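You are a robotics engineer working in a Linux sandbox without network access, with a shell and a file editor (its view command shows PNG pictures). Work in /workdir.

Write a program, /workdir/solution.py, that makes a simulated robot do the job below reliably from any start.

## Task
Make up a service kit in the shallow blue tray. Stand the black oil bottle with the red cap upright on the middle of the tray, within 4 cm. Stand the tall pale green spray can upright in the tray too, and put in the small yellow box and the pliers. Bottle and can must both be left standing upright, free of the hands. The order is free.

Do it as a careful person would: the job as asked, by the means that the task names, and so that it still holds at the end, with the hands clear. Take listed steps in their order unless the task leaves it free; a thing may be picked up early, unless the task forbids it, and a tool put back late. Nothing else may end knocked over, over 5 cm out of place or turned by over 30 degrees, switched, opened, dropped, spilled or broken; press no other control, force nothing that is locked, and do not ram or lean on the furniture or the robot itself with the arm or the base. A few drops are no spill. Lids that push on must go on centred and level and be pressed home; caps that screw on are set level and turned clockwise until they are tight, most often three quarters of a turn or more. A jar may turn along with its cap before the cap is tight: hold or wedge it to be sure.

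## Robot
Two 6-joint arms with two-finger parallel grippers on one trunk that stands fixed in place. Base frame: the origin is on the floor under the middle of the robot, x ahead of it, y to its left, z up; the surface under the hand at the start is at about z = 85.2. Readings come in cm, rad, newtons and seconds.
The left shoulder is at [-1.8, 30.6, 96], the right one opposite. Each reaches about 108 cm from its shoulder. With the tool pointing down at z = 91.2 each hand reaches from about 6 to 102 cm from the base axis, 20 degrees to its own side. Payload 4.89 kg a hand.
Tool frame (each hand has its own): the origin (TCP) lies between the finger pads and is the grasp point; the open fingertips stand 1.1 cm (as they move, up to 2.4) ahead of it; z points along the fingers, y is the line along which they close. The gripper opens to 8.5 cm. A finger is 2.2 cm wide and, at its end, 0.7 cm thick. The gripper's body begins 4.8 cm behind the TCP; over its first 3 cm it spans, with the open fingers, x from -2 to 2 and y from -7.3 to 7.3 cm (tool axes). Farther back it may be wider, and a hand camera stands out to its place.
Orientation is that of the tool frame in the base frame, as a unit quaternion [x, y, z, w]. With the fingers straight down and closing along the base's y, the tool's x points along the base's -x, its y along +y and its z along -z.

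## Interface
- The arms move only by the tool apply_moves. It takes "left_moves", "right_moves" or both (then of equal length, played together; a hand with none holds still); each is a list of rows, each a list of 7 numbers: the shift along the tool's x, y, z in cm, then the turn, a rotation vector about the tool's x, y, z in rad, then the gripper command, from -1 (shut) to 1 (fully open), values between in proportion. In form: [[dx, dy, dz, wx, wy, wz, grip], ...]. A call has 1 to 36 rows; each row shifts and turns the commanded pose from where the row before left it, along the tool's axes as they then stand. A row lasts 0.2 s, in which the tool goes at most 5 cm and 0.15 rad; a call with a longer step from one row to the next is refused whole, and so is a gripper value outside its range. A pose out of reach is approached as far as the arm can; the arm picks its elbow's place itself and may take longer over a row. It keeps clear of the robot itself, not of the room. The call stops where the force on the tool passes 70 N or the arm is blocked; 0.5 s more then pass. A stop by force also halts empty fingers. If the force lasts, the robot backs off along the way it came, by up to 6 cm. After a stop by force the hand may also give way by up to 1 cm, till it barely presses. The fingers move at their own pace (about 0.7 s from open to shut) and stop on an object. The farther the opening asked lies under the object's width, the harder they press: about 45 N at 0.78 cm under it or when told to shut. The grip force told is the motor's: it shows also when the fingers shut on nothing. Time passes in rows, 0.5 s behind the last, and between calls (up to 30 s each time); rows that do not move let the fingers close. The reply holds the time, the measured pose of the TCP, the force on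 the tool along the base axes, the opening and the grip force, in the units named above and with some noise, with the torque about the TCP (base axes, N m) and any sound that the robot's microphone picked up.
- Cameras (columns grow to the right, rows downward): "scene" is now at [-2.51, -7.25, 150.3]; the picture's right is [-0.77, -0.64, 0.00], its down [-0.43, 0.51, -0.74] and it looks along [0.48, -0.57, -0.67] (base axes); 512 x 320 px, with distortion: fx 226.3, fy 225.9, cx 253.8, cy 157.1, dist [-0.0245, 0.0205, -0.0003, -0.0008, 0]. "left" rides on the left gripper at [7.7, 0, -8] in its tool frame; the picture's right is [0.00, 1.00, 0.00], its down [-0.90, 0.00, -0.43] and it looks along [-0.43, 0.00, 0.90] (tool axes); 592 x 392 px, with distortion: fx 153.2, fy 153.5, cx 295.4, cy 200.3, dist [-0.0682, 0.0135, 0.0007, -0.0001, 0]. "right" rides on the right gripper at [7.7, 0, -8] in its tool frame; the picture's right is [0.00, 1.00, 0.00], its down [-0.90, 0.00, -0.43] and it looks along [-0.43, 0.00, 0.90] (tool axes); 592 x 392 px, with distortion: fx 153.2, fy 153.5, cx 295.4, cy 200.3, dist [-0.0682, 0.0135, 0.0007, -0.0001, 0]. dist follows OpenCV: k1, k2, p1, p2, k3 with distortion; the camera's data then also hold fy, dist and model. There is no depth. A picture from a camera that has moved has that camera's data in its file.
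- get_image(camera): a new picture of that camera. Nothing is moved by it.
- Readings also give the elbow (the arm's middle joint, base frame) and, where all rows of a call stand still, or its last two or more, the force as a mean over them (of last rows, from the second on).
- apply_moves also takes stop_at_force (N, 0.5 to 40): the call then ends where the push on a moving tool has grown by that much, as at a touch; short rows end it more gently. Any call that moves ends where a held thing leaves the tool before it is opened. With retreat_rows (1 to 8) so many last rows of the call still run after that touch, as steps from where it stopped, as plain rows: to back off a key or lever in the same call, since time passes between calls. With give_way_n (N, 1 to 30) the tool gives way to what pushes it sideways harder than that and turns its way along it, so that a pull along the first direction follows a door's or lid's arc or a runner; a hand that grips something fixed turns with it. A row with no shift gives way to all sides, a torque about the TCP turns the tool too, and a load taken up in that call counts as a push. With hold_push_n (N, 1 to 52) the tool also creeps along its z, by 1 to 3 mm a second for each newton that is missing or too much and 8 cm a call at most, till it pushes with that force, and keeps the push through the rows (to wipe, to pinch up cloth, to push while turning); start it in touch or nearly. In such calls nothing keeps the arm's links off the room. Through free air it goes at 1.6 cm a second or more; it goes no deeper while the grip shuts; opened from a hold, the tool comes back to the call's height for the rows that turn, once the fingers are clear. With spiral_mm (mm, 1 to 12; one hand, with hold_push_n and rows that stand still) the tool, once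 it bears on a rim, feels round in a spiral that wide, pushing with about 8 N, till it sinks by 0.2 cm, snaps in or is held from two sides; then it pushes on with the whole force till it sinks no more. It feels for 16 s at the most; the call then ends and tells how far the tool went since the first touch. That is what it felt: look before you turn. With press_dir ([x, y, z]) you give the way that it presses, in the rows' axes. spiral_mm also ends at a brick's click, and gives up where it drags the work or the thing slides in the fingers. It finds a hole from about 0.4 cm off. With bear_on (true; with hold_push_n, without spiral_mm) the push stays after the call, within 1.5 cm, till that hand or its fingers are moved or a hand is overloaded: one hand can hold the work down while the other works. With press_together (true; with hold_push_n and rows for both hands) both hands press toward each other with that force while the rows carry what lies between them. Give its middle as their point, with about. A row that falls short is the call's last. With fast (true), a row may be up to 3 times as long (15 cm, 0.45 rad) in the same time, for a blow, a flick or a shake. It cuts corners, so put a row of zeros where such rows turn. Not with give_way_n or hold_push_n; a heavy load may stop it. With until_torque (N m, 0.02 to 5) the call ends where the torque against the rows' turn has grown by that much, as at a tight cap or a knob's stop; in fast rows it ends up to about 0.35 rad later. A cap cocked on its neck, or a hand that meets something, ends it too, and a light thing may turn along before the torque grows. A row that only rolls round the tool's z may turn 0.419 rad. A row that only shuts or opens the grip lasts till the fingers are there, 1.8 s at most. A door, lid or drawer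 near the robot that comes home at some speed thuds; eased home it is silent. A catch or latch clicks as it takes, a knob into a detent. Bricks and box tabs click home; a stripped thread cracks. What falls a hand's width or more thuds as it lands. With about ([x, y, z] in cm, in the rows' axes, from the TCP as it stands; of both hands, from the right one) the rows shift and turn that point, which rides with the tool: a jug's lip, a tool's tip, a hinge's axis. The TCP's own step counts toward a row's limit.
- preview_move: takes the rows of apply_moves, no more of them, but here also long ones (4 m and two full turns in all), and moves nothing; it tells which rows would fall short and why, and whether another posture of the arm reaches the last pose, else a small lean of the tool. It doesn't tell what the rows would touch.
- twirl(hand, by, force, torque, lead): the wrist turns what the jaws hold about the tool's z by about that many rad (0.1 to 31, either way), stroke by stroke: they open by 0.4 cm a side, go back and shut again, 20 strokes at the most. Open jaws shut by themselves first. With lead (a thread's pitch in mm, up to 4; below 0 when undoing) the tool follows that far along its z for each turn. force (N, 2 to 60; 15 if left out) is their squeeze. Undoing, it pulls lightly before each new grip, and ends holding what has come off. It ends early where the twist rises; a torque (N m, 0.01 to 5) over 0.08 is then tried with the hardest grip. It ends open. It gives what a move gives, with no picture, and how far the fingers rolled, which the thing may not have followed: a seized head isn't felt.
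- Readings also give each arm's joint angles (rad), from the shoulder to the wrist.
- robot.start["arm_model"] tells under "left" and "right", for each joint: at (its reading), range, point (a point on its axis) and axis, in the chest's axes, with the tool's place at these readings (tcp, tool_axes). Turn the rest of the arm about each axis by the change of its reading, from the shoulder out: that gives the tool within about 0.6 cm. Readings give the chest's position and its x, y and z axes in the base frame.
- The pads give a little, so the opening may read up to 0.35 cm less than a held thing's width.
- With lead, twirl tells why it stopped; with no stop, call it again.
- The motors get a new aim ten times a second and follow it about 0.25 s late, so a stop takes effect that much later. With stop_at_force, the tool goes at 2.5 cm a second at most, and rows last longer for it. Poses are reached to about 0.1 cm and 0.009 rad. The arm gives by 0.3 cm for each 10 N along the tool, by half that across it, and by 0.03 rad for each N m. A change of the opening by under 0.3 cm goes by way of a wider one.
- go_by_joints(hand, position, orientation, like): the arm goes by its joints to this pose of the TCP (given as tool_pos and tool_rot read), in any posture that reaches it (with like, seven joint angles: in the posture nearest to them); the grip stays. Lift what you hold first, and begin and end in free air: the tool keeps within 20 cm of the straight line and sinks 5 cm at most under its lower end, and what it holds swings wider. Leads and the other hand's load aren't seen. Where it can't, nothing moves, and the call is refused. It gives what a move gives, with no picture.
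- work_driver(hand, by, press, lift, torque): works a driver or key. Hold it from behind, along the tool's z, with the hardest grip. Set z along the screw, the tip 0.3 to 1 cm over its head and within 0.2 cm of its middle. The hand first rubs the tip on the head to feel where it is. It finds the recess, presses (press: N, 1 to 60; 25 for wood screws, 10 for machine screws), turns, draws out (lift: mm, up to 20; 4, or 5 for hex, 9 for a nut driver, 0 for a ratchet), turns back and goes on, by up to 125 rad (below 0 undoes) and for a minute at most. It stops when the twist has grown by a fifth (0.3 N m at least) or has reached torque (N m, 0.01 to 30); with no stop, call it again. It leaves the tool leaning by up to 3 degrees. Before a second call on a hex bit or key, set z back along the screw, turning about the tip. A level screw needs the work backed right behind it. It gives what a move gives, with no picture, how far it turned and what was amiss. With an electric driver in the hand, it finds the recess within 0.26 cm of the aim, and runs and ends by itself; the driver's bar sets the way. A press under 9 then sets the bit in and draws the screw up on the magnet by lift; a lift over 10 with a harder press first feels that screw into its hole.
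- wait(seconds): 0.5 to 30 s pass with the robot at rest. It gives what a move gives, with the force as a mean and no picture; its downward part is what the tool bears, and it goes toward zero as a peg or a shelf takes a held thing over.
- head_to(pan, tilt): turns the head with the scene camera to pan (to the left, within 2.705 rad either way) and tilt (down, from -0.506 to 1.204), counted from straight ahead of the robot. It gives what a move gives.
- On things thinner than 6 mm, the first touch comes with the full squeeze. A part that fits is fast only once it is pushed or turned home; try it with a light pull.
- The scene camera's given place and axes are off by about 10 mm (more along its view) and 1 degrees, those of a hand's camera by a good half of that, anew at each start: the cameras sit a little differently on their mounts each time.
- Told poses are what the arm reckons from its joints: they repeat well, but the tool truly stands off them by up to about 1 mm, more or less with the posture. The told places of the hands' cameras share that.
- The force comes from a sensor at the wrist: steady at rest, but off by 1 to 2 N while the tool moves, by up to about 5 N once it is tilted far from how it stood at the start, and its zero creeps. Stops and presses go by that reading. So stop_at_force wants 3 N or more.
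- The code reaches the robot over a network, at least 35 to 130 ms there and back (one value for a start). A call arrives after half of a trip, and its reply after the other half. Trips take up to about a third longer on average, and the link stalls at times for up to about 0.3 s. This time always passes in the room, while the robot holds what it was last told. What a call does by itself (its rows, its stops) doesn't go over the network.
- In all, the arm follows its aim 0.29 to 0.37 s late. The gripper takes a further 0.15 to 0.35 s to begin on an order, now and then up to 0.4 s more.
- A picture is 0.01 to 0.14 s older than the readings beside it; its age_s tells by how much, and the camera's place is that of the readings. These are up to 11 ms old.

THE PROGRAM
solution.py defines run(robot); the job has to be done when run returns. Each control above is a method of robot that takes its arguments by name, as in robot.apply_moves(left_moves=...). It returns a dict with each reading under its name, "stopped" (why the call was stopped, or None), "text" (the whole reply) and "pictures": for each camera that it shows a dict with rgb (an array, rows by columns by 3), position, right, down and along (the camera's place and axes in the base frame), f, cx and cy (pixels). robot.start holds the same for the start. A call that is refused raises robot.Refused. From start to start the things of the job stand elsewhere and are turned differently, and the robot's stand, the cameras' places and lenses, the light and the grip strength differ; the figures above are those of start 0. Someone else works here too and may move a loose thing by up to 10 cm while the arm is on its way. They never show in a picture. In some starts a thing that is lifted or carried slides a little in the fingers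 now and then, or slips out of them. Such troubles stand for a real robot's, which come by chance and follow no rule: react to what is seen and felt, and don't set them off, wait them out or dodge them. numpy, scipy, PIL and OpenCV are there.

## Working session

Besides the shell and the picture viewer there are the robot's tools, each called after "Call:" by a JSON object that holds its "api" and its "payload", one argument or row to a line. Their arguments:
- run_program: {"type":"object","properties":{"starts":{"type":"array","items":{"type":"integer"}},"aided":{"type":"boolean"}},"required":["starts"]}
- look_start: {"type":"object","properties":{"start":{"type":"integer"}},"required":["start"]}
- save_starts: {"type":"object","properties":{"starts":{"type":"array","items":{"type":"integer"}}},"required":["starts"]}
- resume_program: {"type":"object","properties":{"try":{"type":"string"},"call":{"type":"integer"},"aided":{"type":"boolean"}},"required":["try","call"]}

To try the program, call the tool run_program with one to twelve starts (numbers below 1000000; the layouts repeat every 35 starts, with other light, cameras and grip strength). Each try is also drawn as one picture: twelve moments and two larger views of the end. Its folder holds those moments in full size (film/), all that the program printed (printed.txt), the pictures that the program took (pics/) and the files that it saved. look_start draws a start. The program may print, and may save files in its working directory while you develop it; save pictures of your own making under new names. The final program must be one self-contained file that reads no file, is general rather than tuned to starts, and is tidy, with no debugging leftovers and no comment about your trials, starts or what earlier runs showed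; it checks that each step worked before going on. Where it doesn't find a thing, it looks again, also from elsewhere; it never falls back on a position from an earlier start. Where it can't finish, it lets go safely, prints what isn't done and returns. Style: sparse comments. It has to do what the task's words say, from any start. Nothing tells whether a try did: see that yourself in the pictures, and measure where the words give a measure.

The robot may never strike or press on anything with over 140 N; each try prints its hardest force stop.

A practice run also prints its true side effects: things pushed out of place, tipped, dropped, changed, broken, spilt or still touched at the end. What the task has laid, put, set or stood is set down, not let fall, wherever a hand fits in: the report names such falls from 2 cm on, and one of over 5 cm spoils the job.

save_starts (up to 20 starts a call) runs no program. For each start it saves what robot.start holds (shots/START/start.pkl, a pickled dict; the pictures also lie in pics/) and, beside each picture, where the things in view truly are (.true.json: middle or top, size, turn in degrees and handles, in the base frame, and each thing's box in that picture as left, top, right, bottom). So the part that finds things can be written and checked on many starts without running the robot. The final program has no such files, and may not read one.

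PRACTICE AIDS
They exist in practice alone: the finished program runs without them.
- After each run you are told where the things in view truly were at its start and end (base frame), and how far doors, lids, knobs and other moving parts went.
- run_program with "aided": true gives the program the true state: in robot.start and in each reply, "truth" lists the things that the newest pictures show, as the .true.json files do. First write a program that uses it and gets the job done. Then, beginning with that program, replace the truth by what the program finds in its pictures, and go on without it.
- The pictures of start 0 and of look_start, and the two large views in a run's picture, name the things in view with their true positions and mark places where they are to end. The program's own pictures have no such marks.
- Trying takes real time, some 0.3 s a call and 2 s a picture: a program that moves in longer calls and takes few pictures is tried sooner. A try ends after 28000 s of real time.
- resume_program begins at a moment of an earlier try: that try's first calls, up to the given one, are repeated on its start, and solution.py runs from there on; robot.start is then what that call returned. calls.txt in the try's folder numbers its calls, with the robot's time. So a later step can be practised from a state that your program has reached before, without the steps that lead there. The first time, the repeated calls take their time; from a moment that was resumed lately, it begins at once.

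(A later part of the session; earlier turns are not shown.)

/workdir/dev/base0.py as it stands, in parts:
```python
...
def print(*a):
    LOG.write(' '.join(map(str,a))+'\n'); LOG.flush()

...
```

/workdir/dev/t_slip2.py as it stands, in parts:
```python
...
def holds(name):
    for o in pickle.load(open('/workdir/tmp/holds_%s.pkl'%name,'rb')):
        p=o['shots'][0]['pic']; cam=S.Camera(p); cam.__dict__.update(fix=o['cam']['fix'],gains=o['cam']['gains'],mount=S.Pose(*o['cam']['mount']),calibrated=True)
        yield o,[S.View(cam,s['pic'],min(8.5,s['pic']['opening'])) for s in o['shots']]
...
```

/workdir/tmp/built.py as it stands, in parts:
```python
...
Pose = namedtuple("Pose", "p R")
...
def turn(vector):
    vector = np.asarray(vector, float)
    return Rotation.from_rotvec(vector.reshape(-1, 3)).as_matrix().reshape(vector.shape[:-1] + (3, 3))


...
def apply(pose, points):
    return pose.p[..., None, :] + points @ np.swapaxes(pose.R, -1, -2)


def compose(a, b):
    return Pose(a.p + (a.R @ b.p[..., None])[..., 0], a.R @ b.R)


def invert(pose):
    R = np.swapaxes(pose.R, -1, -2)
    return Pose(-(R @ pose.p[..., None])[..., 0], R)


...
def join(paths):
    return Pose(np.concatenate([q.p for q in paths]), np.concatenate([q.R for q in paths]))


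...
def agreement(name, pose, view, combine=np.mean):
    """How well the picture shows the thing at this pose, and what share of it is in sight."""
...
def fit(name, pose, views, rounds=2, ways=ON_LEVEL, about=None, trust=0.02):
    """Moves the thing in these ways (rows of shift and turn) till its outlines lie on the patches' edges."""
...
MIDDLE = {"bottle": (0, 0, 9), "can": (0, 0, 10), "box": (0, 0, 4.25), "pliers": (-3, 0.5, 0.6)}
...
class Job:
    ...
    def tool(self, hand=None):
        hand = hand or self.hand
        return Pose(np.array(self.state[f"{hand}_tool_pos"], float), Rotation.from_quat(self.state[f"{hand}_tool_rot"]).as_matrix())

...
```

```bash
cd /workdir/dev && cat > t_slip3.py <<'E'
from t_slip2 import *
name=sys.argv[1]; n=0
for o,V in holds(name):
    if len(V)<2: continue
    ref=S.fit(name,S.compose(V[0].tool,S.Pose(*o['in_hand'])),[V[0]],ways=np.eye(6)[:3],trust=0.3); app=S.compose(S.invert(V[0].tool),ref)
    t0=o['shots'][0]['true']; row=[]; bad=False
    if not t0: continue
    c0=V[0].tool.R.T@(np.array(t0['centre'])-V[0].tool.p)
    for s,v in zip(o['shots'][1:],V[1:]):
        if not s['true']: continue
        p0=S.compose(v.tool,app); mid=S.apply(p0,np.array([S.MIDDLE[name]]))[0]; drops=np.arange(0,4.1,.25); tilts=np.array([0,-.13,.13,-.26,.26,-.39,.39]); T=[]
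        for a in tilts:
            R=S.turn(a*v.tool.R[:,1]); T.append([S.agreement(name,S.Pose(mid+R@(p0.p-mid)-d*S.UP,R@p0.R),v)[0] for d in drops])
        T=np.array(T); i,j=np.unravel_index(T.argmax(),T.shape); tr=np.array(s['true']['centre'])-v.tool.p-v.tool.R@c0; tt=s['true'].get('tilt',0)-t0.get('tilt',0); n+=1
        row.append('%.0f/%d %.1f|%.1f/%.1f (%.2f %.2f %.2f)'%(np.degrees(tilts[i]),tt,-drops[j],-drops[T[0].argmax()],tr[2],T[0,0],T[0].max(),T.max())); bad|=T.max()>T[0].max()+.04 or abs(tt)>6
    if bad: print(o['tag'],' | '.join(row[:6]))
print(n)
E
(python t_slip3.py box > ../tmp/a.txt & python t_slip3.py can > ../tmp/b.txt; wait); cut -c1-250 ../tmp/[ab].txt
```

```text
016/7/87 15/16 -0.2|-1.0/-0.9 (0.67 0.68 0.94) | 22/19 -1.0|-0.0/-0.9 (0.69 0.69 0.95) | 22/19 -1.0|-0.0/-0.9 (0.34 0.34 0.60) | 22/19 -1.0|-0.0/-1.0 (0.36 0.36 0.62) | 22/19 -1.0|-1.0/-0.9 (0.52 0.52 0.78) | 22/19 -1.0|-1.0/-1.0 (0.51 0.51 0.77)
020/18/37 -15/0 -0.5|-0.0/-0.1 (0.80 0.80 0.87) | -22/0 -1.0|-0.0/-0.1 (0.78 0.78 0.85) | -22/0 -0.5|-0.0/-0.1 (0.78 0.78 0.85) | -22/0 -0.5|-0.0/-0.1 (0.75 0.75 0.84) | -22/0 -0.5|-0.0/-0.1 (0.76 0.76 0.84)
021/13/33 -7/1 -0.8|-0.8/-0.6 (0.80 0.82 0.87) | -7/1 -0.8|-0.8/-0.6 (0.80 0.82 0.87) | -15/0 -0.2|-0.8/-0.6 (0.75 0.78 0.84) | -15/1 -0.2|-0.8/-0.6 (0.75 0.77 0.84)
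021/2/31 -22/0 -1.5|-1.2/-0.0 (0.81 0.85 0.89) | -22/0 -1.5|-1.2/-0.1 (0.82 0.87 0.90) | -15/2 -0.8|-0.2/-0.2 (0.92 0.95 0.97) | -22/3 -1.0|-0.8/-0.2 (0.86 0.88 0.94) | -22/2 -1.0|-0.8/-0.3 (0.86 0.89 0.94) | -22/2 -1.2|-1.0/-0.2 (0.84 0.88 0.94)
021/6/44 -7/0 -0.0|-0.2/0.1 (0.90 0.91 0.94) | -7/0 -0.0|-0.2/0.1 (0.89 0.90 0.95) | -7/0 -0.2|-0.2/0.0 (0.88 0.89 0.94) | -7/0 -0.0|-0.0/0.0 (0.89 0.89 0.95) | -7/0 -0.0|-0.0/-0.0 (0.88 0.88 0.94)
022/2/38 -15/0 -1.0|-0.2/-0.1 (0.90 0.91 0.94) | -15/0 -1.0|-0.2/-0.0 (0.91 0.92 0.94) | -22/22 -2.0|-2.2/-2.0 (0.73 0.85 0.95) | -22/22 -2.0|-2.2/-2.0 (0.72 0.86 0.94) | -22/22 -2.0|-2.2/-2.0 (0.72 0.84 0.94) | -22/22 -2.0|-2.2/-2.0 (0.73 0.82 0.95)
022/3/41 0/0 -0.0|-0.0/-0.1 (0.97 0.97 0.97) | -22/22 -1.5|-2.2/-1.5 (0.68 0.80 0.97) | -22/22 -1.5|-2.2/-1.5 (0.68 0.81 0.97) | -22/22 -1.5|-2.2/-1.6 (0.68 0.81 0.97) | -22/22 -1.8|-2.5/-1.8 (0.49 0.60 0.74) | -22/22 -1.8|-2.5/-1.8 (0.47 0.58 0.70)
178
016/15/36 -7/0 -0.5|-0.5/-0.1 (0.44 0.44 0.44) | 0/0 -0.2|-0.2/-0.1 (0.43 0.43 0.43) | 0/0 -0.5|-0.5/-0.0 (0.39 0.39 0.39) | 0/0 -0.2|-0.2/-0.1 (0.33 0.34 0.34) | -22/0 -0.0|-0.0/-0.1 (0.23 0.23 0.28) | -15/0 -0.0|-0.0/-0.1 (0.40 0.40 0.42)
016/28/49 -15/0 -0.2|-3.5/-0.0 (0.32 0.36 0.50) | -15/0 -0.2|-3.2/-0.1 (0.33 0.36 0.54) | -15/0 -0.2|-3.8/-0.0 (0.26 0.30 0.40) | -22/0 -1.2|-4.0/-0.0 (0.03 0.04 0.07) | -22/0 -1.2|-4.0/-0.1 (0.02 0.02 0.03)
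016/32/31 7/0 -0.0|-1.0/-1.1 (0.46 0.68 0.73) | 0/0 -1.0|-1.0/-1.0 (0.53 0.74 0.74) | 7/1 -0.0|-1.2/-1.1 (0.26 0.47 0.49) | 7/1 -0.0|-1.2/-1.2 (0.26 0.47 0.49)
020/15/76 -7/0 -0.5|-0.5/-0.0 (0.43 0.43 0.43) | -7/0 -0.0|-0.0/-0.0 (0.42 0.42 0.42) | 0/1 -0.0|-0.0/-0.1 (0.41 0.41 0.41) | -7/0 -0.2|-0.2/0.0 (0.43 0.43 0.46) | -7/0 -0.0|-0.0/-0.0 (0.43 0.43 0.43) | -7/0 -0.2|-0.2/0.0 (0.41 0.41 0.43)
020/18/48 7/0 -0.0|-0.0/-0.0 (0.62 0.62 0.69) | 7/0 -0.0|-0.2/0.0 (0.61 0.64 0.70) | 0/0 -0.0|-0.0/0.0 (0.43 0.43 0.43) | 0/-1 -0.0|-0.0/0.0 (0.43 0.43 0.43)
021/2/49 22/0 -0.8|-0.5/-0.1 (0.79 0.84 1.00) | 22/0 -0.8|-0.5/-0.1 (0.79 0.84 1.00) | 22/0 -0.8|-0.5/-0.1 (0.79 0.84 1.00) | 22/0 -0.8|-0.5/-0.1 (0.79 0.84 1.00) | 22/0 -0.8|-0.5/-0.1 (0.79 0.84 1.00) | 22/0 -0.8|-0.5/-0.1 (0.79 0.84 1.00)
022/15/56 0/0 -0.5|-0.5/-0.1 (0.45 0.45 0.45) | 0/0 -0.5|-0.5/0.0 (0.45 0.45 0.45) | 0/0 -0.8|-0.8/-0.1 (0.40 0.40 0.40) | 0/0 -0.0|-0.0/-0.1 (0.37 0.37 0.37) | -22/1 -0.0|-0.0/0.0 (0.33 0.33 0.37) | -7/0 -0.0|-0.0/-0.1 (0.40 0.40 0.41)
022/30/47 15/0 -0.0|-0.0/-0.1 (0.34 0.34 0.54) | 7/0 -2.5|-3.2/-2.3 (0.07 0.55 0.70) | 7/0 -2.8|-3.2/-2.3 (0.05 0.49 0.68) | 7/0 -2.5|-3.2/-2.3 (0.07 0.54 0.70) | 7/0 -2.5|-3.0/-2.3 (0.14 0.65 0.74) | 0/0 -2.8|-2.8/-2.4 (0.00 0.38 0.38)
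211
```

```bash
cd /workdir && wc -l src/*.py && cat src/g_job.py
```

```text
   92 src/a_head.py
  125 src/b_arm.py
  184 src/c_camera.py
  253 src/d_find.py
   70 src/d_map.py
  210 src/e_room.py
  213 src/f_plan.py
  447 src/g_job.py
 1594 total


# ---------------------------------------------------------------- the job

SURE = {"tray": 0.6, "bottle": 0.6, "can": 0.8, "box": 0.6, "pliers": 0.8}


class Trouble(Exception):
    pass


class Job:
    def __init__(self, robot):
        self.robot, self.state = robot, dict(robot.start)
        pictures = robot.start["pictures"]
        self.cameras = {name: Camera(pictures[name], self.tool(name) if name in HANDS else None) for name in pictures}
        self.room = Room({hand: Arm(hand, robot.start) for hand in HANDS}, {hand: self.cameras[hand].mount.p for hand in HANDS})
        self.views = [View(self.cameras[name], pictures[name], FULL_OPEN) for name in pictures]
        self.asked = dict.fromkeys(HANDS, FULL_OPEN)
        self.hand = self.held = self.apparent = None
        self.hang = self.tare = 0.0
        self.doubted, self.dropped = set(), set()
        self.known_free = np.concatenate([np.c_[points[:, :2], radii + 8] for points, radii in map(self.body, HANDS)]
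                                         + [[(*(arm.base - 14 * arm.mirror)[:2], 19) for arm in self.room.arms.values()]])

    # ---- moving

    def tool(self, hand=None):
        hand = hand or self.hand
        return Pose(np.array(self.state[f"{hand}_tool_pos"], float), Rotation.from_quat(self.state[f"{hand}_tool_rot"]).as_matrix())

    def opening(self, hand=None):
        return float(np.clip(self.state[f"{hand or self.hand}_opening"], 0, FULL_OPEN))

    def grip(self, hand=None):
        return Grip(hand or self.hand, self.opening(hand), self.held, self.hang)

    def upward_force(self):
        return self.state[f"{self.hand}_ft_force"][2]

    def body(self, hand):
        return self.room.body(self.grip(hand), self.tool(hand))[2:]

    def rows(self, poses, hand):
        """The rows that lead from where the tool is through these poses."""
        steps = compose(invert(join([stack([self.tool(hand)]), nth(poses, slice(-1))])), poses)
        grip = np.full(len(poses.p), 2 * self.asked[hand] / FULL_OPEN - 1)
        return {f"{hand}_moves": np.c_[steps.p, Rotation.from_matrix(steps.R).as_rotvec(), grip].tolist()}

    def is_refused(self, legs):
        """Asks the robot whether it can follow the legs. Postures that it can't take are avoided from then on."""
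        path = join(legs)
        path = nth(path, np.linspace(0, len(path.p) - 1, min(len(path.p), MOST_ROWS)).round().astype(int))
        short = self.robot.preview_move(**self.rows(path, self.hand)).get(f"{self.hand} hand would fall short")
        if short:
            log("REFUSED", short)
            rows = np.int32(re.findall(r"\d+", short.split("(")[0])) - 1
            self.room.barred += list(self.room.arms[self.hand].solve(path)[0][rows[[0, -1]]])
        return bool(short)

    def follow(self, legs, speed=4.0, spin=0.13, hand=None, **options):
        """Moves along the legs. Returns why it was stopped, if it was."""
        hand, calls = hand or self.hand, []
        for poses in (poses for leg in legs for poses in timed(leg, speed, spin)):
            calls.append(join([calls.pop(), poses]) if calls and len(calls[-1].p) + len(poses.p) <= MOST_ROWS else poses)
        for call in calls:
            self.state.update(self.robot.apply_moves(**self.rows(call, hand), **options))
            if self.state["stopped"]:
                return self.state["stopped"]
            if np.linalg.norm(self.tool(hand).p - call.p[-1]) > 1.5:
                return "the arm fell short"
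        return None

    def move(self, legs, **options):
        stopped = self.follow(legs, **options)
        if stopped:
            raise Trouble(stopped)

        self.asked[self.hand] = opening
        self.state.update(self.robot.apply_moves(**{f"{self.hand}_moves": [[0.0] * 6 + [2 * opening / FULL_OPEN - 1]] * 3}))

    # ---- looking

    def look(self, name=None):
        name = name or self.hand
        picture = self.robot.get_image(camera=name)["pictures"][name]
        return View(self.cameras[name], picture, self.opening(name) if name in HANDS else None)

    def level(self, points):
        inside = False
        if "tray" in self.room.things:
            x, y, _ = np.moveaxis((points - self.room.things["tray"].p) @ self.room.things["tray"].R, -1, 0)
            inside = outline_distance(x, y, *TRAY_HALF, TRAY_CORNER) < -1
        return np.where(inside, TRAY_FLOOR, BENCH + 0 * points[..., 0])

    def middle(self):
        return np.mean([pose.p for pose in self.room.things.values()], 0)

    def refence(self):
        discs = [self.known_free, np.reshape([(*pose.p[:2], 15) for pose in self.room.things.values()], (-1, 3))]
        if self.room.clutter:
            discs.append(np.c_[self.room.clutter.bench, np.full(len(self.room.clutter.bench), 5)])
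        self.room.fence(np.concatenate(discs))

    def find(self, name, views, middle, reach, lying=False):
        if name == "pliers":
            return locate_pliers(views, self.level, middle, reach)
        return locate(name, views, self.level if name != "tray" else lambda p: BENCH,
                      lambda p: p[0] > 10 and np.linalg.norm((p - middle)[:2]) < reach, lying)

    def take_stock(self, views):
        things = self.room.things
        for name in PARTS:
            found = self.find(name, views, *((things["tray"].p, 70) if "tray" in things else (np.zeros(3), 135)))
            if found and found.score > SURE[name]:
                things[name] = found.pose
        if self.hand and self.cameras[self.hand].calibrated:
            found = self.find("pliers", views, self.middle(), 50)
            if found.score > SURE["pliers"]:
                things["pliers"] = found.pose
        self.refence()

    def prepare(self):
        """Gets a first idea of where the work is, picks the nearer hand, and takes the other one out of its way."""
        self.take_stock(self.views)
        for pan in (0.0, -0.7, 0.7, -1.4, 1.4):
            if len(self.room.things) < 2:
                self.state.update(self.robot.head_to(pan=pan, tilt=0.75))
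                self.views.append(self.look("scene"))
                self.take_stock(self.views)
        if not self.room.things:
            raise Trouble("none of the things is in sight")
        self.hand = min(HANDS, key=lambda hand: np.linalg.norm(self.room.arms[hand].base - self.middle()))
        for hand in HANDS:
            tool = self.tool(hand)
            self.follow([line(tool, shifted(tool, max(BENCH + 39 - tool.p[2], 0) * UP))], hand=hand)
        for hand in set(HANDS) - {self.hand}:
            arm = self.room.arms[hand]
            self.follow([line(self.tool(hand), Pose(arm.base + [36, 12, 28] * arm.mirror, self.tool(hand).R))], hand=hand)
            self.room.resting[hand] = self.body(hand)

    def stereo_poses(self, tool):
        axes = tool.R @ self.cameras[self.hand].mount.R
        return [shifted(tool, -BASELINE * axes[..., 0]), shifted(tool, -BASELINE * axes[..., 1]), tool]

    def next_station(self, seen, focus, spread, stereo=False):
        """Goes to the clear place that adds most to what the views have shown around the focus points."""
        middle, camera = np.mean(focus, 0), self.cameras[self.hand]
        spots = np.concatenate([level_grid(middle, 54, 9, BENCH + height).reshape(-1, 3) for height in (0, 21)])
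        weight = np.exp(-(np.linalg.norm((spots[:, None] - focus)[..., :2], axis=-1).min(1) / spread) ** 2)
        weight *= np.clip((spots[:, 0] - np.min(focus, 0)[0]) / 10 + 1, 0, 1)
        eyes = np.concatenate([level_grid(middle, 42, 7, BENCH + height).reshape(-1, 3) for height in (46, 52)])
        aims = np.concatenate([share * middle + (1 - share) * (eyes * [1, 1, 0] + BENCH * UP) for share in (0.2, 0.7)])
        tools, efforts = camera_poses(self.room, self.grip(), self.tool(), np.tile(eyes, (2, 1)), aims)

        def sight(poses):
            rays = spots - poses.p[:, None]
            x, y = np.moveaxis(camera.project(rays @ poses.R), -1, 0) / np.reshape(camera.rays.shape[1::-1], (2, 1, 1))
            rays = unit(rays)
            return rays, np.clip((-rays[..., 2] - 0.4) * 4, 0, 1) * (np.abs(x - 0.5) < 0.42) * (y > 0.08) * (y < 0.62)

        rays, shown = sight(compose(tools, camera.mount))
        novelty, unlike = np.ones(shown.shape), np.ones(len(efforts))
        for view in seen:
            old_rays, old = sight(stack([view.pose]))
            novelty *= 1 - old * (0.3 + 0.7 * np.exp(-((rays - old_rays) ** 2).sum(-1) / 0.25))
            unlike = np.minimum(unlike, np.linalg.norm(tools.R[..., 1] - view.tool.R[:, 1], axis=1))
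        gain = (shown * novelty) @ weight
        merit = gain / gain.max(initial=1e-9) + 0.3 * unlike * stereo - 0.02 * efforts
        for n, batch in enumerate(np.array_split(np.argsort(-merit), 1 + len(merit) // 200)):
            stops = self.stereo_poses(nth(tools, batch))[0 if stereo else 2:]
            for i in np.flatnonzero(np.min([self.room.clearance(self.grip(), poses) for poses in stops], 0) > 0.5)[:2]:
                route = self.room.high_route if self.room.clutter else self.room.route
                legs, gap = route(self.grip(), self.tool(), nth(stops[0], i), BENCH + 34)
                if gap > max(0.4 - 0.3 * n, -2) and not self.is_refused(legs + [stack([nth(poses, i) for poses in stops])]):
                    self.move(legs)
                    views = [self.look()]
                    for poses in stops[1:]:
                        self.move([line(self.tool(), nth(poses, i))])
                        views.append(self.look())
                    return views
        raise Trouble("no place to look from")

    def survey(self):
        """Looks the bench over from several sides: calibrates the camera, finds the things, maps the rest."""
        room, camera = self.room, self.cameras[self.hand]
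        stations, mains = [], []
        while len(stations) < 5 or (len(room.things) < 5 and len(stations) < 9):
            focus = np.array([pose.p for pose in room.things.values()])
            stations.append(self.next_station(mains, focus, 22 if len(room.things) == 5 else 40, stereo=True))
            mains.append(stations[-1][-1])
            if len(stations) in (3, 5, 7):
                calibrate(camera, mains + [view for view in self.views if view.camera is camera], self.middle())
            self.take_stock(mains + [view for view in self.views if view.camera is camera or not camera.calibrated])
        clutter, arm = Clutter(self.middle()), room.arms[self.hand]
        for station in stations:
            for view in station[:-1]:
                view.update()
            links = np.r_[arm.solve(station[-1].tool)[2], [arm.base]][::2]
            radii = np.r_[arm.RADII, 9][::2]
            clutter.add(station, lambda x: (room.to_things(x) < 2) | (np.linalg.norm(x[:, None] - links, axis=-1) < radii + 4).any(1)
                        | (np.linalg.norm(x - arm.base, axis=-1) < 15))
        clutter.settle(room.to_things)
        room.clutter = clutter
        self.refence()

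    def search(self, names):
        """Looks for these things afresh, from more and more sides, till the views agree on where they are."""
        things, views, names = self.room.things, [], list(names)
        last = {name: things.get(name, things["tray"]).p for name in names}
        self.asked[self.hand] = FULL_OPEN
        while names and len(views) < 7:
            views += self.next_station(views, np.array([last[name] for name in names]), 10 + 3 * len(views))
            for name in names[:] if len(views) > 1 else ():
                found = self.find(name, views, last[name], min(8 * len(views), 36), lying=True)
                if found and found.score > SURE[name]:
                    things[name] = found.pose
                    names.remove(name)
        for name in set(names) - {"tray"}:
            things.pop(name, None)
        self.doubted.clear()
        self.refence()

    def watch(self):
        """Takes a picture and follows the things that it shows to have moved. Returns it, and whether any had."""
        view, things, moved = self.look(), self.room.things, False
        for name in (name for name in PARTS if name in things and not (self.held and name == self.held[0])):
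            judge = edge_match if name == "tray" else lambda *args: agreement(*args)[0]
            score = judge(name, things[name], view)
            if score > 0.5 or agreement(name, things[name], view)[1] < 0.3 or (name == "tray" and view.pose.p[2] < BENCH + 21):
                continue
            found = self.find(name, [view], things[name].p, 13, lying=True)
            if found and found.score > 0.4 and displacement(name, things[name], found.pose) > (3.0 if name == "tray" else 1.5):
                log("watch", name, score, judge(name, found.pose, view), found.pose.p)
                if judge(name, found.pose, view) > max(0.6, score + 0.25):
                    things[name], moved = found.pose, True
                    self.doubted.add(name)
        return view, moved

    # ---- picking up

    def check_ahead(self):
        view, moved = self.watch()
        if moved:
            raise Trouble("something has moved")
        return view

    def refit(self, name, view):
        """The thing's pose from close by."""
        old = self.room.things[name]
        if name == "pliers":
            pose, score = locate_pliers([view], self.level, old.p, 3)
        else:
            pose = fit(name, old, [view], rounds=3, trust=1.0 if name == "can" else 0.02)
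            if agreement(name, pose, view)[0] < agreement(name, old, view)[0] - 0.025:
                pose = old
            score = agreement(name, pose, view, max)[0]
        if name in ("bottle", "can") and lean_of(old.R) < 0.5:
            pose = Pose(pose.p, old.R)
        log("refit", name, score, pose.p - old.p, heading(pose.R @ old.R.T))
        if score < 0.45:
            self.doubted.add(name)
            raise Trouble(f"the {name} isn't where it was")
        return pose

    def reach_for(self, name, plan):
        """Goes to just short of the thing, looking on the way. Returns the pose in which to take hold."""
        for _ in range(3):
            if self.is_refused(plan.legs + [line(backed(plan.tool, HOVER), plan.tool)]):
                break
            self.asked[self.hand] = APPROACH[name]
            self.move(plan.legs[:2])
            for piece in pieces(plan.legs[2], 6):
                if len(plan.legs[2].p) > 3:
                    self.check_ahead()
                self.move([piece], speed=2.5)
            pose = self.refit(name, self.check_ahead())
            change, self.room.things[name] = compose(pose, invert(self.room.things[name])), pose
            tool = compose(change, plan.tool)
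            if np.linalg.norm(tool.p - plan.tool.p) < 1.0 and abs(heading(change.R)) < 0.15:
                self.move([line(self.tool(), backed(tool, HOVER))], speed=1.5)
                return tool
            plan = plan_pick(self.room, self.hand, self.tool(), name)
            if not plan:
                break
        raise Trouble(f"no way to take hold of the {name}")

    def pick(self, name, plan):
        tool = self.reach_for(name, plan)
        try:
            for by in (HOVER / 2, 0):
                self.move([line(self.tool(), backed(tool, by))], speed=1.0, stop_at_force=6)
                if np.linalg.norm(self.refit(name, self.check_ahead()).p - self.room.things[name].p) > 1.3:
                    raise Trouble(f"the {name} has moved")
            self.tare = self.upward_force()
            self.set_grip(0.0)
            log("grip", name, self.opening(), self.state[f"{self.hand}_grip_force"])
            if abs(self.opening() - WIDTH[name]) > 0.8:
                raise Trouble(f"the fingers missed the {name}")
        except Trouble:
            self.doubted.add(name)
            self.let_go(name)
            raise
        pose = self.room.things[name]
        self.held = name, compose(invert(self.tool()), pose)
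        if name != "pliers":
            self.apparent = compose(invert(self.tool()), fit(name, pose, [self.look()], ways=np.eye(6)[:3], trust=0.3))
        self.carry([line(self.tool(), shifted(self.tool(), UP))], speed=0.5)

    def let_go(self, name):
        self.set_grip(max(RELEASE[name], self.asked[self.hand]))
        self.held, self.hang = None, 0.0
        self.follow([line(self.tool(), backed(self.tool(), HOVER))], speed=1.5)

    # ---- setting down

    def carry(self, legs, **options):
        """Moves with the thing in the hand. Returns why it was stopped, if it was."""
        name, in_hand = self.held
        stopped = self.follow(legs, **options)
        self.room.things[name] = compose(self.tool(), in_hand)
        if "left the tool" in str(stopped) or self.opening() < WIDTH[name] - 1.0:
            spot = apply(self.room.things[name], np.array([MIDDLE[name]]))[0]
            self.room.things[name] = standing(*spot[:2], z=self.level(spot))
            self.doubted.add(name)
            self.dropped.add(name)
            if self.opening() > 0.5 and self.tare - self.upward_force() > 1.8:
                self.lower()
            self.let_go(name)
            raise Trouble(f"the {name} slipped out")
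        return stopped

    def lower(self):
        """Goes straight down till what hangs in the fingers bears on something."""
        self.follow([line(self.tool(), shifted(self.tool(), (BENCH + 2 - self.tool().p[2]) * UP))], speed=0.3, stop_at_force=4)

    def has_changed(self):
        """Looks whether the held thing has slid in the fingers or another one has moved, and follows it."""
        (name, in_hand), tool, (view, moved) = self.held, self.tool(), self.watch()
        if name == "pliers":
            return moved
        slide = slide_of(name, compose(tool, self.apparent), view) * -UP @ tool.R
        self.held, self.apparent = (name, shifted(in_hand, slide)), shifted(self.apparent, slide)
        return moved or slide.any()

    def set_down(self, plan, early):
        """Carries out the plan and lets go. False if something changed on the way, or the touch came too early."""
        name, down = self.held[0], descent(self.grip(), plan.tool)
        log("carry", plan.gap, plan.tool.p, plan.legs[1].p[0, 2] - plan.tool.p[2])
        legs = plan.legs if name == "pliers" else self.room.having(name, None).lowered(self.grip(), plan.legs)
        log("heights", np.round(join(legs).p[:, 2] - plan.tool.p[2] + 0.4, 1))
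        if self.is_refused(legs + [down, line(plan.tool, backed(plan.tool, HOVER))]):
            return False
        for piece in (piece for leg in legs for piece in pieces(leg, 9)):
            stopped = self.carry([piece], speed=2.5, spin=0.1)
            if self.has_changed() or stopped:
                return False
        down = join([down, stack([shifted(plan.tool, -3.5 * UP)])])
        self.carry([down], speed=0.4 if name == "pliers" else 0.25, stop_at_force=14 if self.hang else 4)
        log("down", self.tool().p - plan.tool.p)
        height = self.tool().p[2] - plan.tool.p[2]
        if height > early:
            self.hang = max(self.hang, height) if name == "pliers" else 0.0
            self.carry([line(self.tool(), shifted(self.tool(), 1.5 * UP))], speed=1.0)
            return False
        self.room.things[name] = compose(plan.tool, self.held[1])
        self.dropped.discard(name)
        self.let_go(name)
        self.watch()
        return True

    def place(self, name, origin):
        """Sets the held thing down in the tray, or else back where it came from."""
        for attempt in range(12):
            self.has_changed()
            plan = attempt < 9 and plan_carry(self.room, self.grip(), self.tool())
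            if not plan or plan.gap < -2:
                plan = plan_to(self.room, self.grip(), self.tool(), compose(origin, invert(self.held[1])))
            if not plan or plan.gap < -2:
                break
            if self.set_down(plan, 0.8 if attempt < 2 else 2.8):
                return
        self.abandon()
        raise Trouble(f"no way to set the {name} down in the tray")

    def abandon(self):
        """Sets what is in the hand down on whatever is below."""
        self.doubted.add(self.held[0])
        self.dropped.add(self.held[0])
        self.lower()
        self.let_go(self.held[0])

    # ---- the whole

    def undone(self):
        return [name for name in ORDER if name in self.dropped or not is_done(name, self.room.things)]

    def work(self):
        self.prepare()
        self.survey()
        if "tray" not in self.room.things:
            raise Trouble("the tray is nowhere to be seen")
        room, dead_ends = self.room, 0
        for _ in range(20):
            try:
                log("things", {n: np.round([*p.p, heading(p.R), lean_of(p.R)], 2).tolist() for n, p in self.room.things.items()})
                if self.doubted:
                    self.search(self.doubted)
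                if not self.undone():
                    self.search(self.room.things)
                    if not self.undone():
                        return
                names = sorted(set(self.undone()) & set(room.things), key=lambda n: (len(room.tried[n]) // 3, ORDER.index(n)))
                lack, name, plan = plan_order(room, self.hand, self.tool(), names, -1.0 - 0.4 * dead_ends)
                log("options", lack, name, plan and plan.gap, plan and plan.tool.R[:, 2])
                if plan:
                    room.tried[name].append(plan.tool.R)
                    self.pick(name, plan)
                    self.place(name, compose(shifted(self.tool(), -UP), self.held[1]))
                elif dead_ends < 3:
                    dead_ends += 1
                    self.doubted.update(self.undone())
                else:
                    break
            except Trouble as trouble:
                log("TROUBLE", trouble)
        raise Trouble("no way to go on")

    def withdraw(self):
        if self.held:
            self.abandon()
        if self.hand:
            top = self.room.arms[self.hand].raised(self.tool(), max(ABOVE_ALL - self.tool().p[2], 0))
            self.follow([line(self.tool(), top)], speed=1.0, stop_at_force=10)


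def run(robot):
    job = Job(robot)
    try:
        job.work()
    except (Trouble, robot.Refused) as trouble:
        print(f"Stopped: {trouble}.")
        job.withdraw()
    log("things", {n: np.round([*p.p, heading(p.R), lean_of(p.R)], 2).tolist() for n, p in job.room.things.items()})
    undone = job.undone()
    print(f"Not set down in the tray as asked: {', '.join(undone)}." if undone else "The kit is complete.")
```

```bash
cd /workdir && cat src/d_find.py dev/mk.py dev/sum.sh dev/lg.sh dev/ed.py
```

```text
# ---------------------------------------------------------------- finding things

def dense(outline, n=4):
    return np.linspace(outline, np.roll(outline, -1, 0), n, endpoint=False, axis=1).reshape(-1, outline.shape[-1])


# the convex, coloured parts by which a thing is known
PARTS = {
    "tray": [("blue", np.r_[dense(ring(*TRAY_HALF, TRAY_CORNER, TRAY_HEIGHT - 0.2)), dense(ring(19.2, 11.7, 2.4, 0.1))])],
    "bottle": [("red", drum(1.97, 20.4, 22.6))],
    "can": [("purple", drum(1.33, 21.4, 23.4)), ("green", drum(3.15, 0.3, 18.7))],
    "box": [("yellow", np.array(list(itertools.product((-1.3, 1.3), (-1.5, 1.5), (0, 8.5)))))],
}
CAN_TOP = np.r_[drum(3.2, 18.3, 19.0), drum(1.4, 21.0, 23.6)]
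UPRIGHT = standing(0, 0, z=0)
LYING = {name: Pose(height * UP, turn([np.pi / 2, 0, 0])) for name, height in (("bottle", 2.9), ("can", 3.25), ("box", 1.45))}
SLACK = {"tray": 0.5, "bottle": 0.2, "can": 0.2, "box": 0.2}

Sighting = namedtuple("Sighting", "pose score")


def patch_at(view, colour, points):
    """The colour patch that lies where these points show, and the pixels that they should fill."""
    labels, stats, _ = view.patches[colour]
    shape = view.silhouette(points) & view.free
    overlap = np.bincount(labels[shape], minlength=len(stats))
    mine = overlap > 0.3 * np.minimum(stats[:, 4], shape.sum())
    mine[0] = False
    return mine[labels], shape


def edge_rays(view, patch):
    """Rays to the patch's convex edge, without the stretches where the hand or the picture's border cuts it."""
    contours = cv2.findContours(patch.view(np.uint8), cv2.RETR_EXTERNAL, cv2.CHAIN_APPROX_NONE)[0]
    if not contours:
        return np.zeros((0, 3))
    x, y = np.concatenate(contours)[:, 0].T
    rays = unit(view.camera.rays[y, x])
    on_edge = (outside_by(rays, rays) > -2.0 / view.camera.matrix[0, 0]) & view.inner[y, x]
    return rays[on_edge][::max(1, on_edge.sum() // 50)]


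def outside_by(rays, points):
    """The angle by which each ray passes outside the points' convex outline."""
    ahead = points[:, 2] > 0.15 * np.linalg.norm(points, axis=1)
    points = points[ahead] if ahead.sum() > 5 else points
    flat = np.c_[points[:, :2] / np.maximum(points[:, 2:], 0.1 * np.linalg.norm(points, axis=1, keepdims=True)), np.ones(len(points))]
    hull = flat[cv2.convexHull(np.float32(flat[:, :2]), returnPoints=False)[:, 0]]
    return (rays @ unit(np.cross(np.roll(hull, -1, 0), hull)).T).max(1)


def agreement(name, pose, view, combine=np.mean):
    """How well the picture shows the thing at this pose, and what share of it is in sight."""
    scores, shares = [], []
    for colour, points in PARTS[name]:
        points = apply(pose, points)
        patch, shape = patch_at(view, colour, points)
        if colour == "green":
            shape &= patch | ~(view.silhouette(apply(pose, CAN_TOP)) | view.masks["purple"])
        if shape.sum() > 12:
            scores.append((patch & shape).sum() / (patch | shape).sum())
        shares.append(view.sample(view.logs, points)[1].mean() * (shape.sum() > 12))
    return (combine(scores) if scores else 0.0), np.mean(shares)


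def edge_match(name, pose, view):
    """The share of the patch's edge that lies on the thing's outline."""
    colour, points = PARTS[name][0]
    points = apply(pose, points)
    rays, local = edge_rays(view, patch_at(view, colour, points)[0]), view.local(points)
    misses = np.abs(outside_by(rays, local) - 0.005) * np.linalg.norm(local.mean(0))
    return (misses < 0.7).sum() / max(len(rays), 15)


def displacement(name, one, other):
    """How far the thing's outline has moved between two poses."""
    points = PARTS[name][-1][1]
    return np.linalg.norm(apply(one, points)[:, None] - apply(other, points), axis=-1).min(1).max()


ON_LEVEL, ANY_WAY = np.eye(6)[[0, 1, 5]], np.eye(6)


def fit(name, pose, views, rounds=2, ways=ON_LEVEL, about=None, trust=0.02):
    """Moves the thing in these ways (rows of shift and turn) till its outlines lie on the patches' edges."""
    for scale in SLACK[name] * np.array([6.0, 2.0, 1.0])[-rounds:]:
        edges = [(view, points, edge_rays(view, patch_at(view, colour, apply(pose, points))[0]))
                 for view in views for colour, points in PARTS[name]]
        edges = [edge for edge in edges if len(edge[2]) > 5]
        middle = apply(pose, PARTS[name][0][1]).mean(0) if about is None else about

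        def moved(by):
            by = by[1:] @ ways
            R = turn(by[3:] / 10)
            return Pose(middle + by[:3] + R @ (pose.p - middle), R @ pose.R)

        def misses(by):
            out, there, blur = [trust * by[1:], 0.3 * by[:1]], moved(by), 0.005 + 0.005 * by[0]
            for view, points, rays in edges:
                local = view.local(apply(there, points))
                out.append((outside_by(rays, local) - blur) * np.linalg.norm(local.mean(0)))
            return np.concatenate(out)

        pose = moved(optimize.least_squares(misses, np.zeros(1 + len(ways)), loss="cauchy", f_scale=scale,
                                            jac=slopes(misses), max_nfev=12, ftol=1e-3).x)
    return pose


def slopes(function, step=0.02):
    return lambda x: (np.array([function(x + d) for d in step * np.eye(len(x))]) - function(x)).T / step


def guesses(name, view, rest, level):
    """A pose for each patch that has about the size of one of the thing's parts."""
    for colour, points in PARTS[name]:
        middle = apply(rest, points).mean(0)
        _, stats, centres = view.patches[colour]
        for area, centre in zip(stats[1:, 4], centres[1:]):
            if area < 10:
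                continue
            spot = view.on_level(centre, level(BENCH * UP) + middle[2])
            if np.linalg.norm(spot - view.pose.p) > 160:
                continue
            options = []
            for yaw in np.arange(12) * np.pi / 6:
                pose = compose(standing(*(spot - turn_z(yaw) @ middle)[:2], yaw, level(spot)), rest)
                shape = view.silhouette(apply(pose, points)) & view.free
                if not 0.2 < area / (shape.sum() + 1) < 2.2:
                    break
                options.append((agreement(name, pose, view)[0], yaw, pose))
                if rest is UPRIGHT and (name in ("bottle", "can") or yaw > 2.5):
                    break
            if options:
                yield max(options)[2]


def sightings(name, view, level, where, lying=False):
    for rest in (UPRIGHT, LYING[name]) if lying and name in LYING else (UPRIGHT,):
        for pose in guesses(name, view, rest, level):
            if where(pose.p):
                pose = fit(name, pose, [view], rounds=3)
                score, share = agreement(name, pose, view)
                if score > 0.4 and share > 0.3 and where(pose.p):
                    yield Sighting(pose, score)


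def locate(name, views, level, where, lying=False):
    """The pose that the views agree on best, or None."""
    found = [s.pose for view in views for s in sightings(name, view, level, where, lying)]
    if not found:
        return None
    table = np.array([[agreement(name, pose, view) for view in views] for pose in found])
    best = np.argmax(((table[..., 0] ** 2 - 0.1) * table[..., 1]).sum(1))
    backers = [view for view, (score, share) in zip(views, table[best]) if score > 0.3 and share > 0.2]
    pose = fit(name, found[best], backers)
    scores = np.array([agreement(name, pose, view) for view in views])
    return Sighting(turned_bottle(pose, views) if name == "bottle" else pose, (scores[:, 0] * scores[:, 1]).sum())


def turned_bottle(pose, views):
    """Turns the bottle about its cap till its pale labels and black sides are where the pictures show them."""
    pairs = []
    for side, half, low, high in ((1, 4.5, 2.5, 11.3), (-1, 4.7, 6.2, 15.3)):
        edges = [(x, z, 0, out) for x in np.linspace(-3.6, 3.6, 5) for z, out in ((low, -1.0), (high, 1.0))]
        edges += [(s * half, z, s * 0.5, 0) for s in (-1, 1) for z in np.linspace(low + 1, high - 1, 4)]
        pairs += [[(x - dx, side * 2.7, z - dz), (x + dx, side * 2.7, z + dz), (0, side, 0)] for x, z, dx, dz in edges]
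    on, off, normals = np.array(pairs).transpose(1, 0, 2)
    black = np.array([(s * x, y, z) for s in (-1, 1) for x, z in ((4.9, 15), (3.8, 17)) for y in (-1.7, 0, 1.7)])
    cap = apply(pose, np.array([[0, 0, 21.5]]))[0]
    spins = turn_z(np.arange(120) * np.pi / 60)
    poses = Pose(cap + spins @ (pose.p - cap), spins @ pose.R)
    on, off, black, normals = apply(poses, on), apply(poses, off), apply(poses, black), normals @ np.swapaxes(poses.R, 1, 2)
    total = np.zeros(len(spins))
    for view in views:
        (pale, seen), (dark, seen_too), (body, seen_body) = (view.sample(view.logs, points) for points in (on, off, black))
        facing = np.clip((unit(view.pose.p - on) * normals).sum(-1) * 5, 0, 1) * seen * seen_too
        total += (facing * np.clip(pale[..., 0] - dark[..., 0], -0.3, 0.8)).sum(1)
        total -= (seen_body * np.clip(body.max(-1) - np.log(70), 0, 0.4)).sum(1)
    return nth(poses, np.argmax(ndimage.gaussian_filter1d(total, 1.0, mode="wrap")))


SLEEVES = [np.array([[-4.8, 2.1], [-5.7, 2.45], [-6.6, 2.7], [-7.5, 2.9], [-8.4, 3.05], [-9.2, 3.05], [-10, 2.95]]),
           np.c_[np.linspace(-3.8, -8.5, 7), np.linspace(-1.7, -1.9, 7)]]
HEAD = np.array([(x, y) for x in (-0.6, 0.3, 1.2, 2.1) for y in (-0.6, 0, 0.6)] + [(3, 0), (3.8, 0)])
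HEAD_FLANKS = np.array([(x, y) for x in (-0.6, 0.7, 2, 3.3) for y in (-1.7, 1.7)] + [(5.2, 0), (-2, 0)])
OVERTURNED = Pose(1.2 * UP, turn([np.pi, 0, 0]))


def stencils(spread):
    """For each sleeve and the head: the map to look in, points on it and points beside it."""
    out = []
    for sleeve, angle in zip(SLEEVES, (-spread / 2, spread / 2)):
        R = turn_z(angle)[:2, :2]
        out.append((0, sleeve @ R.T, np.r_[sleeve + [0, 1.2], sleeve - [0, 1.2]] @ R.T))
    return out + [(1, HEAD, HEAD_FLANKS)]


def pliers_maps(views, grid, in_tray):
    """How much each cell stands out from its ground like a blue sleeve and like the steel head."""
    maps = []
    for view in views:
        logs, seen = view.sample(view.logs, grid)
        blue, light = logs[..., 2] - logs[..., 0], logs.mean(-1)
        blue, light = (a - cv2.medianBlur(np.uint8(np.clip(a * 60 + shift, 0, 255)), 17) / 60 + shift / 60
                       for a, shift in ((blue, 100), (light, -100)))
        pair = np.clip(np.where(in_tray, [-light, -blue], [blue, light]) / 0.35, 0, 1)
        maps.append(np.ma.masked_array(pair, [~seen | (unit(view.pose.p - grid)[..., 2] < 0.45)] * 2))
    return np.float32(np.ma.median(np.ma.stack(maps), 0).filled(0))


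def locate_pliers(views, level, middle, half, step=0.3):
    grid = level_grid(middle, half + 12, step, BENCH)
    grid[..., 2] = level(grid) + 0.7
    maps = pliers_maps(views, grid, grid[..., 2] > BENCH + 0.9)
    rough = np.array([cv2.GaussianBlur(layer, (0, 0), 0.8) for layer in maps])

    def score(sample, yaw, side, spread):
        R = turn_z(yaw)[:2, :2] * [1, side] / step
        one, other, head = (sample(layer, on @ R.T) - sample(layer, off @ R.T) for layer, on, off in stencils(spread))
        return np.minimum(one, other) + 0.25 * (one + other) + 0.5 * head - 0.2 * abs(spread)

    pad = int(12 / step)
    size = len(grid) - 2 * pad

    def everywhere(layer, offsets):
        return sum(rough[layer, i:i + size, j:j + size] for i, j in pad + np.rint(offsets).astype(int)) / len(offsets)

    peaks = []
    for yaw, side, spread in itertools.product(np.arange(60) * np.pi / 30, (1, -1), (0, 0.22, 0.44)):
        scores = score(everywhere, yaw, side, spread)
        peaks.append((scores.max(), *(pad + np.array(np.unravel_index(scores.argmax(), scores.shape))), yaw * 20, spread * 10, side))

    def polish(start, side):
        def cost(x):
            return -score(lambda layer, at: ndimage.map_coordinates(maps[layer], (x[:2] + at).T, order=1).mean(),
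                          x[2] / 20, side, np.clip(x[3] / 10, 0, 0.56))
        best = optimize.minimize(cost, start, method="Nelder-Mead",
                                 options=dict(initial_simplex=start + np.eye(5, 4), xatol=0.05, fatol=0.002))
        return (-best.fun, *best.x[:3], side)

    value, i, j, yaw, side = max(polish(np.array(peak[1:5]), peak[5]) for peak in sorted(peaks)[-5:])
    spot = grid[0, 0] + [i * step, j * step, 0]
    return Sighting(compose(standing(*spot[:2], yaw / 20, level(spot)), UPRIGHT if side > 0 else OVERTURNED), value)


def slide_of(name, pose, view):
    """How far the held thing shows lower than this pose."""
    drops = np.arange(0, 4.1, 0.25)
    scores = np.array([agreement(name, shifted(pose, -drop * UP), view)[0] for drop in drops])
    log("slide", name, drops[scores.argmax()], scores.max(), scores[:2].max())
    return drops[scores.argmax()] if scores.max() > max(0.35, scores[:2].max() + 0.04) else 0.0
import sys,glob
src=''.join(open(f).read() for f in sorted(glob.glob('/workdir/src/[a-z]_*.py')))
if len(sys.argv)>1 and sys.argv[1]=='final': out=src
else:
    out=src+open('/workdir/dev/dbg.py').read()+(open('/workdir/dev/'+sys.argv[1]).read() if len(sys.argv)>1 else 'BODY=_run\n')
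open('/workdir/solution.py','w').write(out); compile(out,'s','exec'); print(out.count('\n'),'lines')
#!/bin/bash
# usage: sum.sh RUN: one line per start with the notable events
for d in /workdir/runs/$1_start*; do echo "== ${d##*start}: $(grep -h '^options\|^TROUBLE\|^watch\|^REFUSED\|^down\|Traceback\|Error' $d/log.txt | sed 's/^options [-0-9.]* \([a-zA-Z]*\) \([-0-9.]*\).*/\1(\2)/; s/^down .*, \([-0-9.]*\)\]/d\1/; s/^watch \([a-z]*\) \([0-9.]*\) \([0-9.]*\).*/w:\1:\2>\3/; s/^TROUBLE \(.*\)/[\1]/' | cut -c1-90 | tr '\n' ' ')"; done
#!/bin/bash
# usage: lg.sh RUN START [from-call] [to-call]: everything;   with B=1 only the notes
awk -v f=${3:-34} -v t=${4:-9999} '/^#/{n=substr($1,2)+0} n>=f && n<=t' /workdir/runs/$1_start$2/log.txt | grep -v '^#[0-9]* pic [0-9]* [a-z]* $' | grep -v '^things' | sed "s/apply //; s/{'stop_at_force': \([0-9.]*\)}/s\1/; s/, /,/g; s/np.float64//g; s/stopped in row \([0-9]*\) ([a-z]* hand): the force on the tool changed.*tool got/TOUCH\1/" | ( [ -n "$B" ] && grep -v '^#[0-9]* t=' || cat ) | awk '!seen[$0]++' | cut -c1-200
def sub(f,a,b):
    f='/workdir/'+f; s=open(f).read(); assert s.count(a)==1,(f,a,s.count(a)); open(f,'w').write(s.replace(a,b))
def cut(f,a,b,new):
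    f='/workdir/'+f; s=open(f).read(); assert s.count(a)==1,(f,a,s.count(a)); i=s.index(a); j=s.index(b,i+1) if b else len(s); open(f,'w').write(s[:i]+new+s[j:])
```

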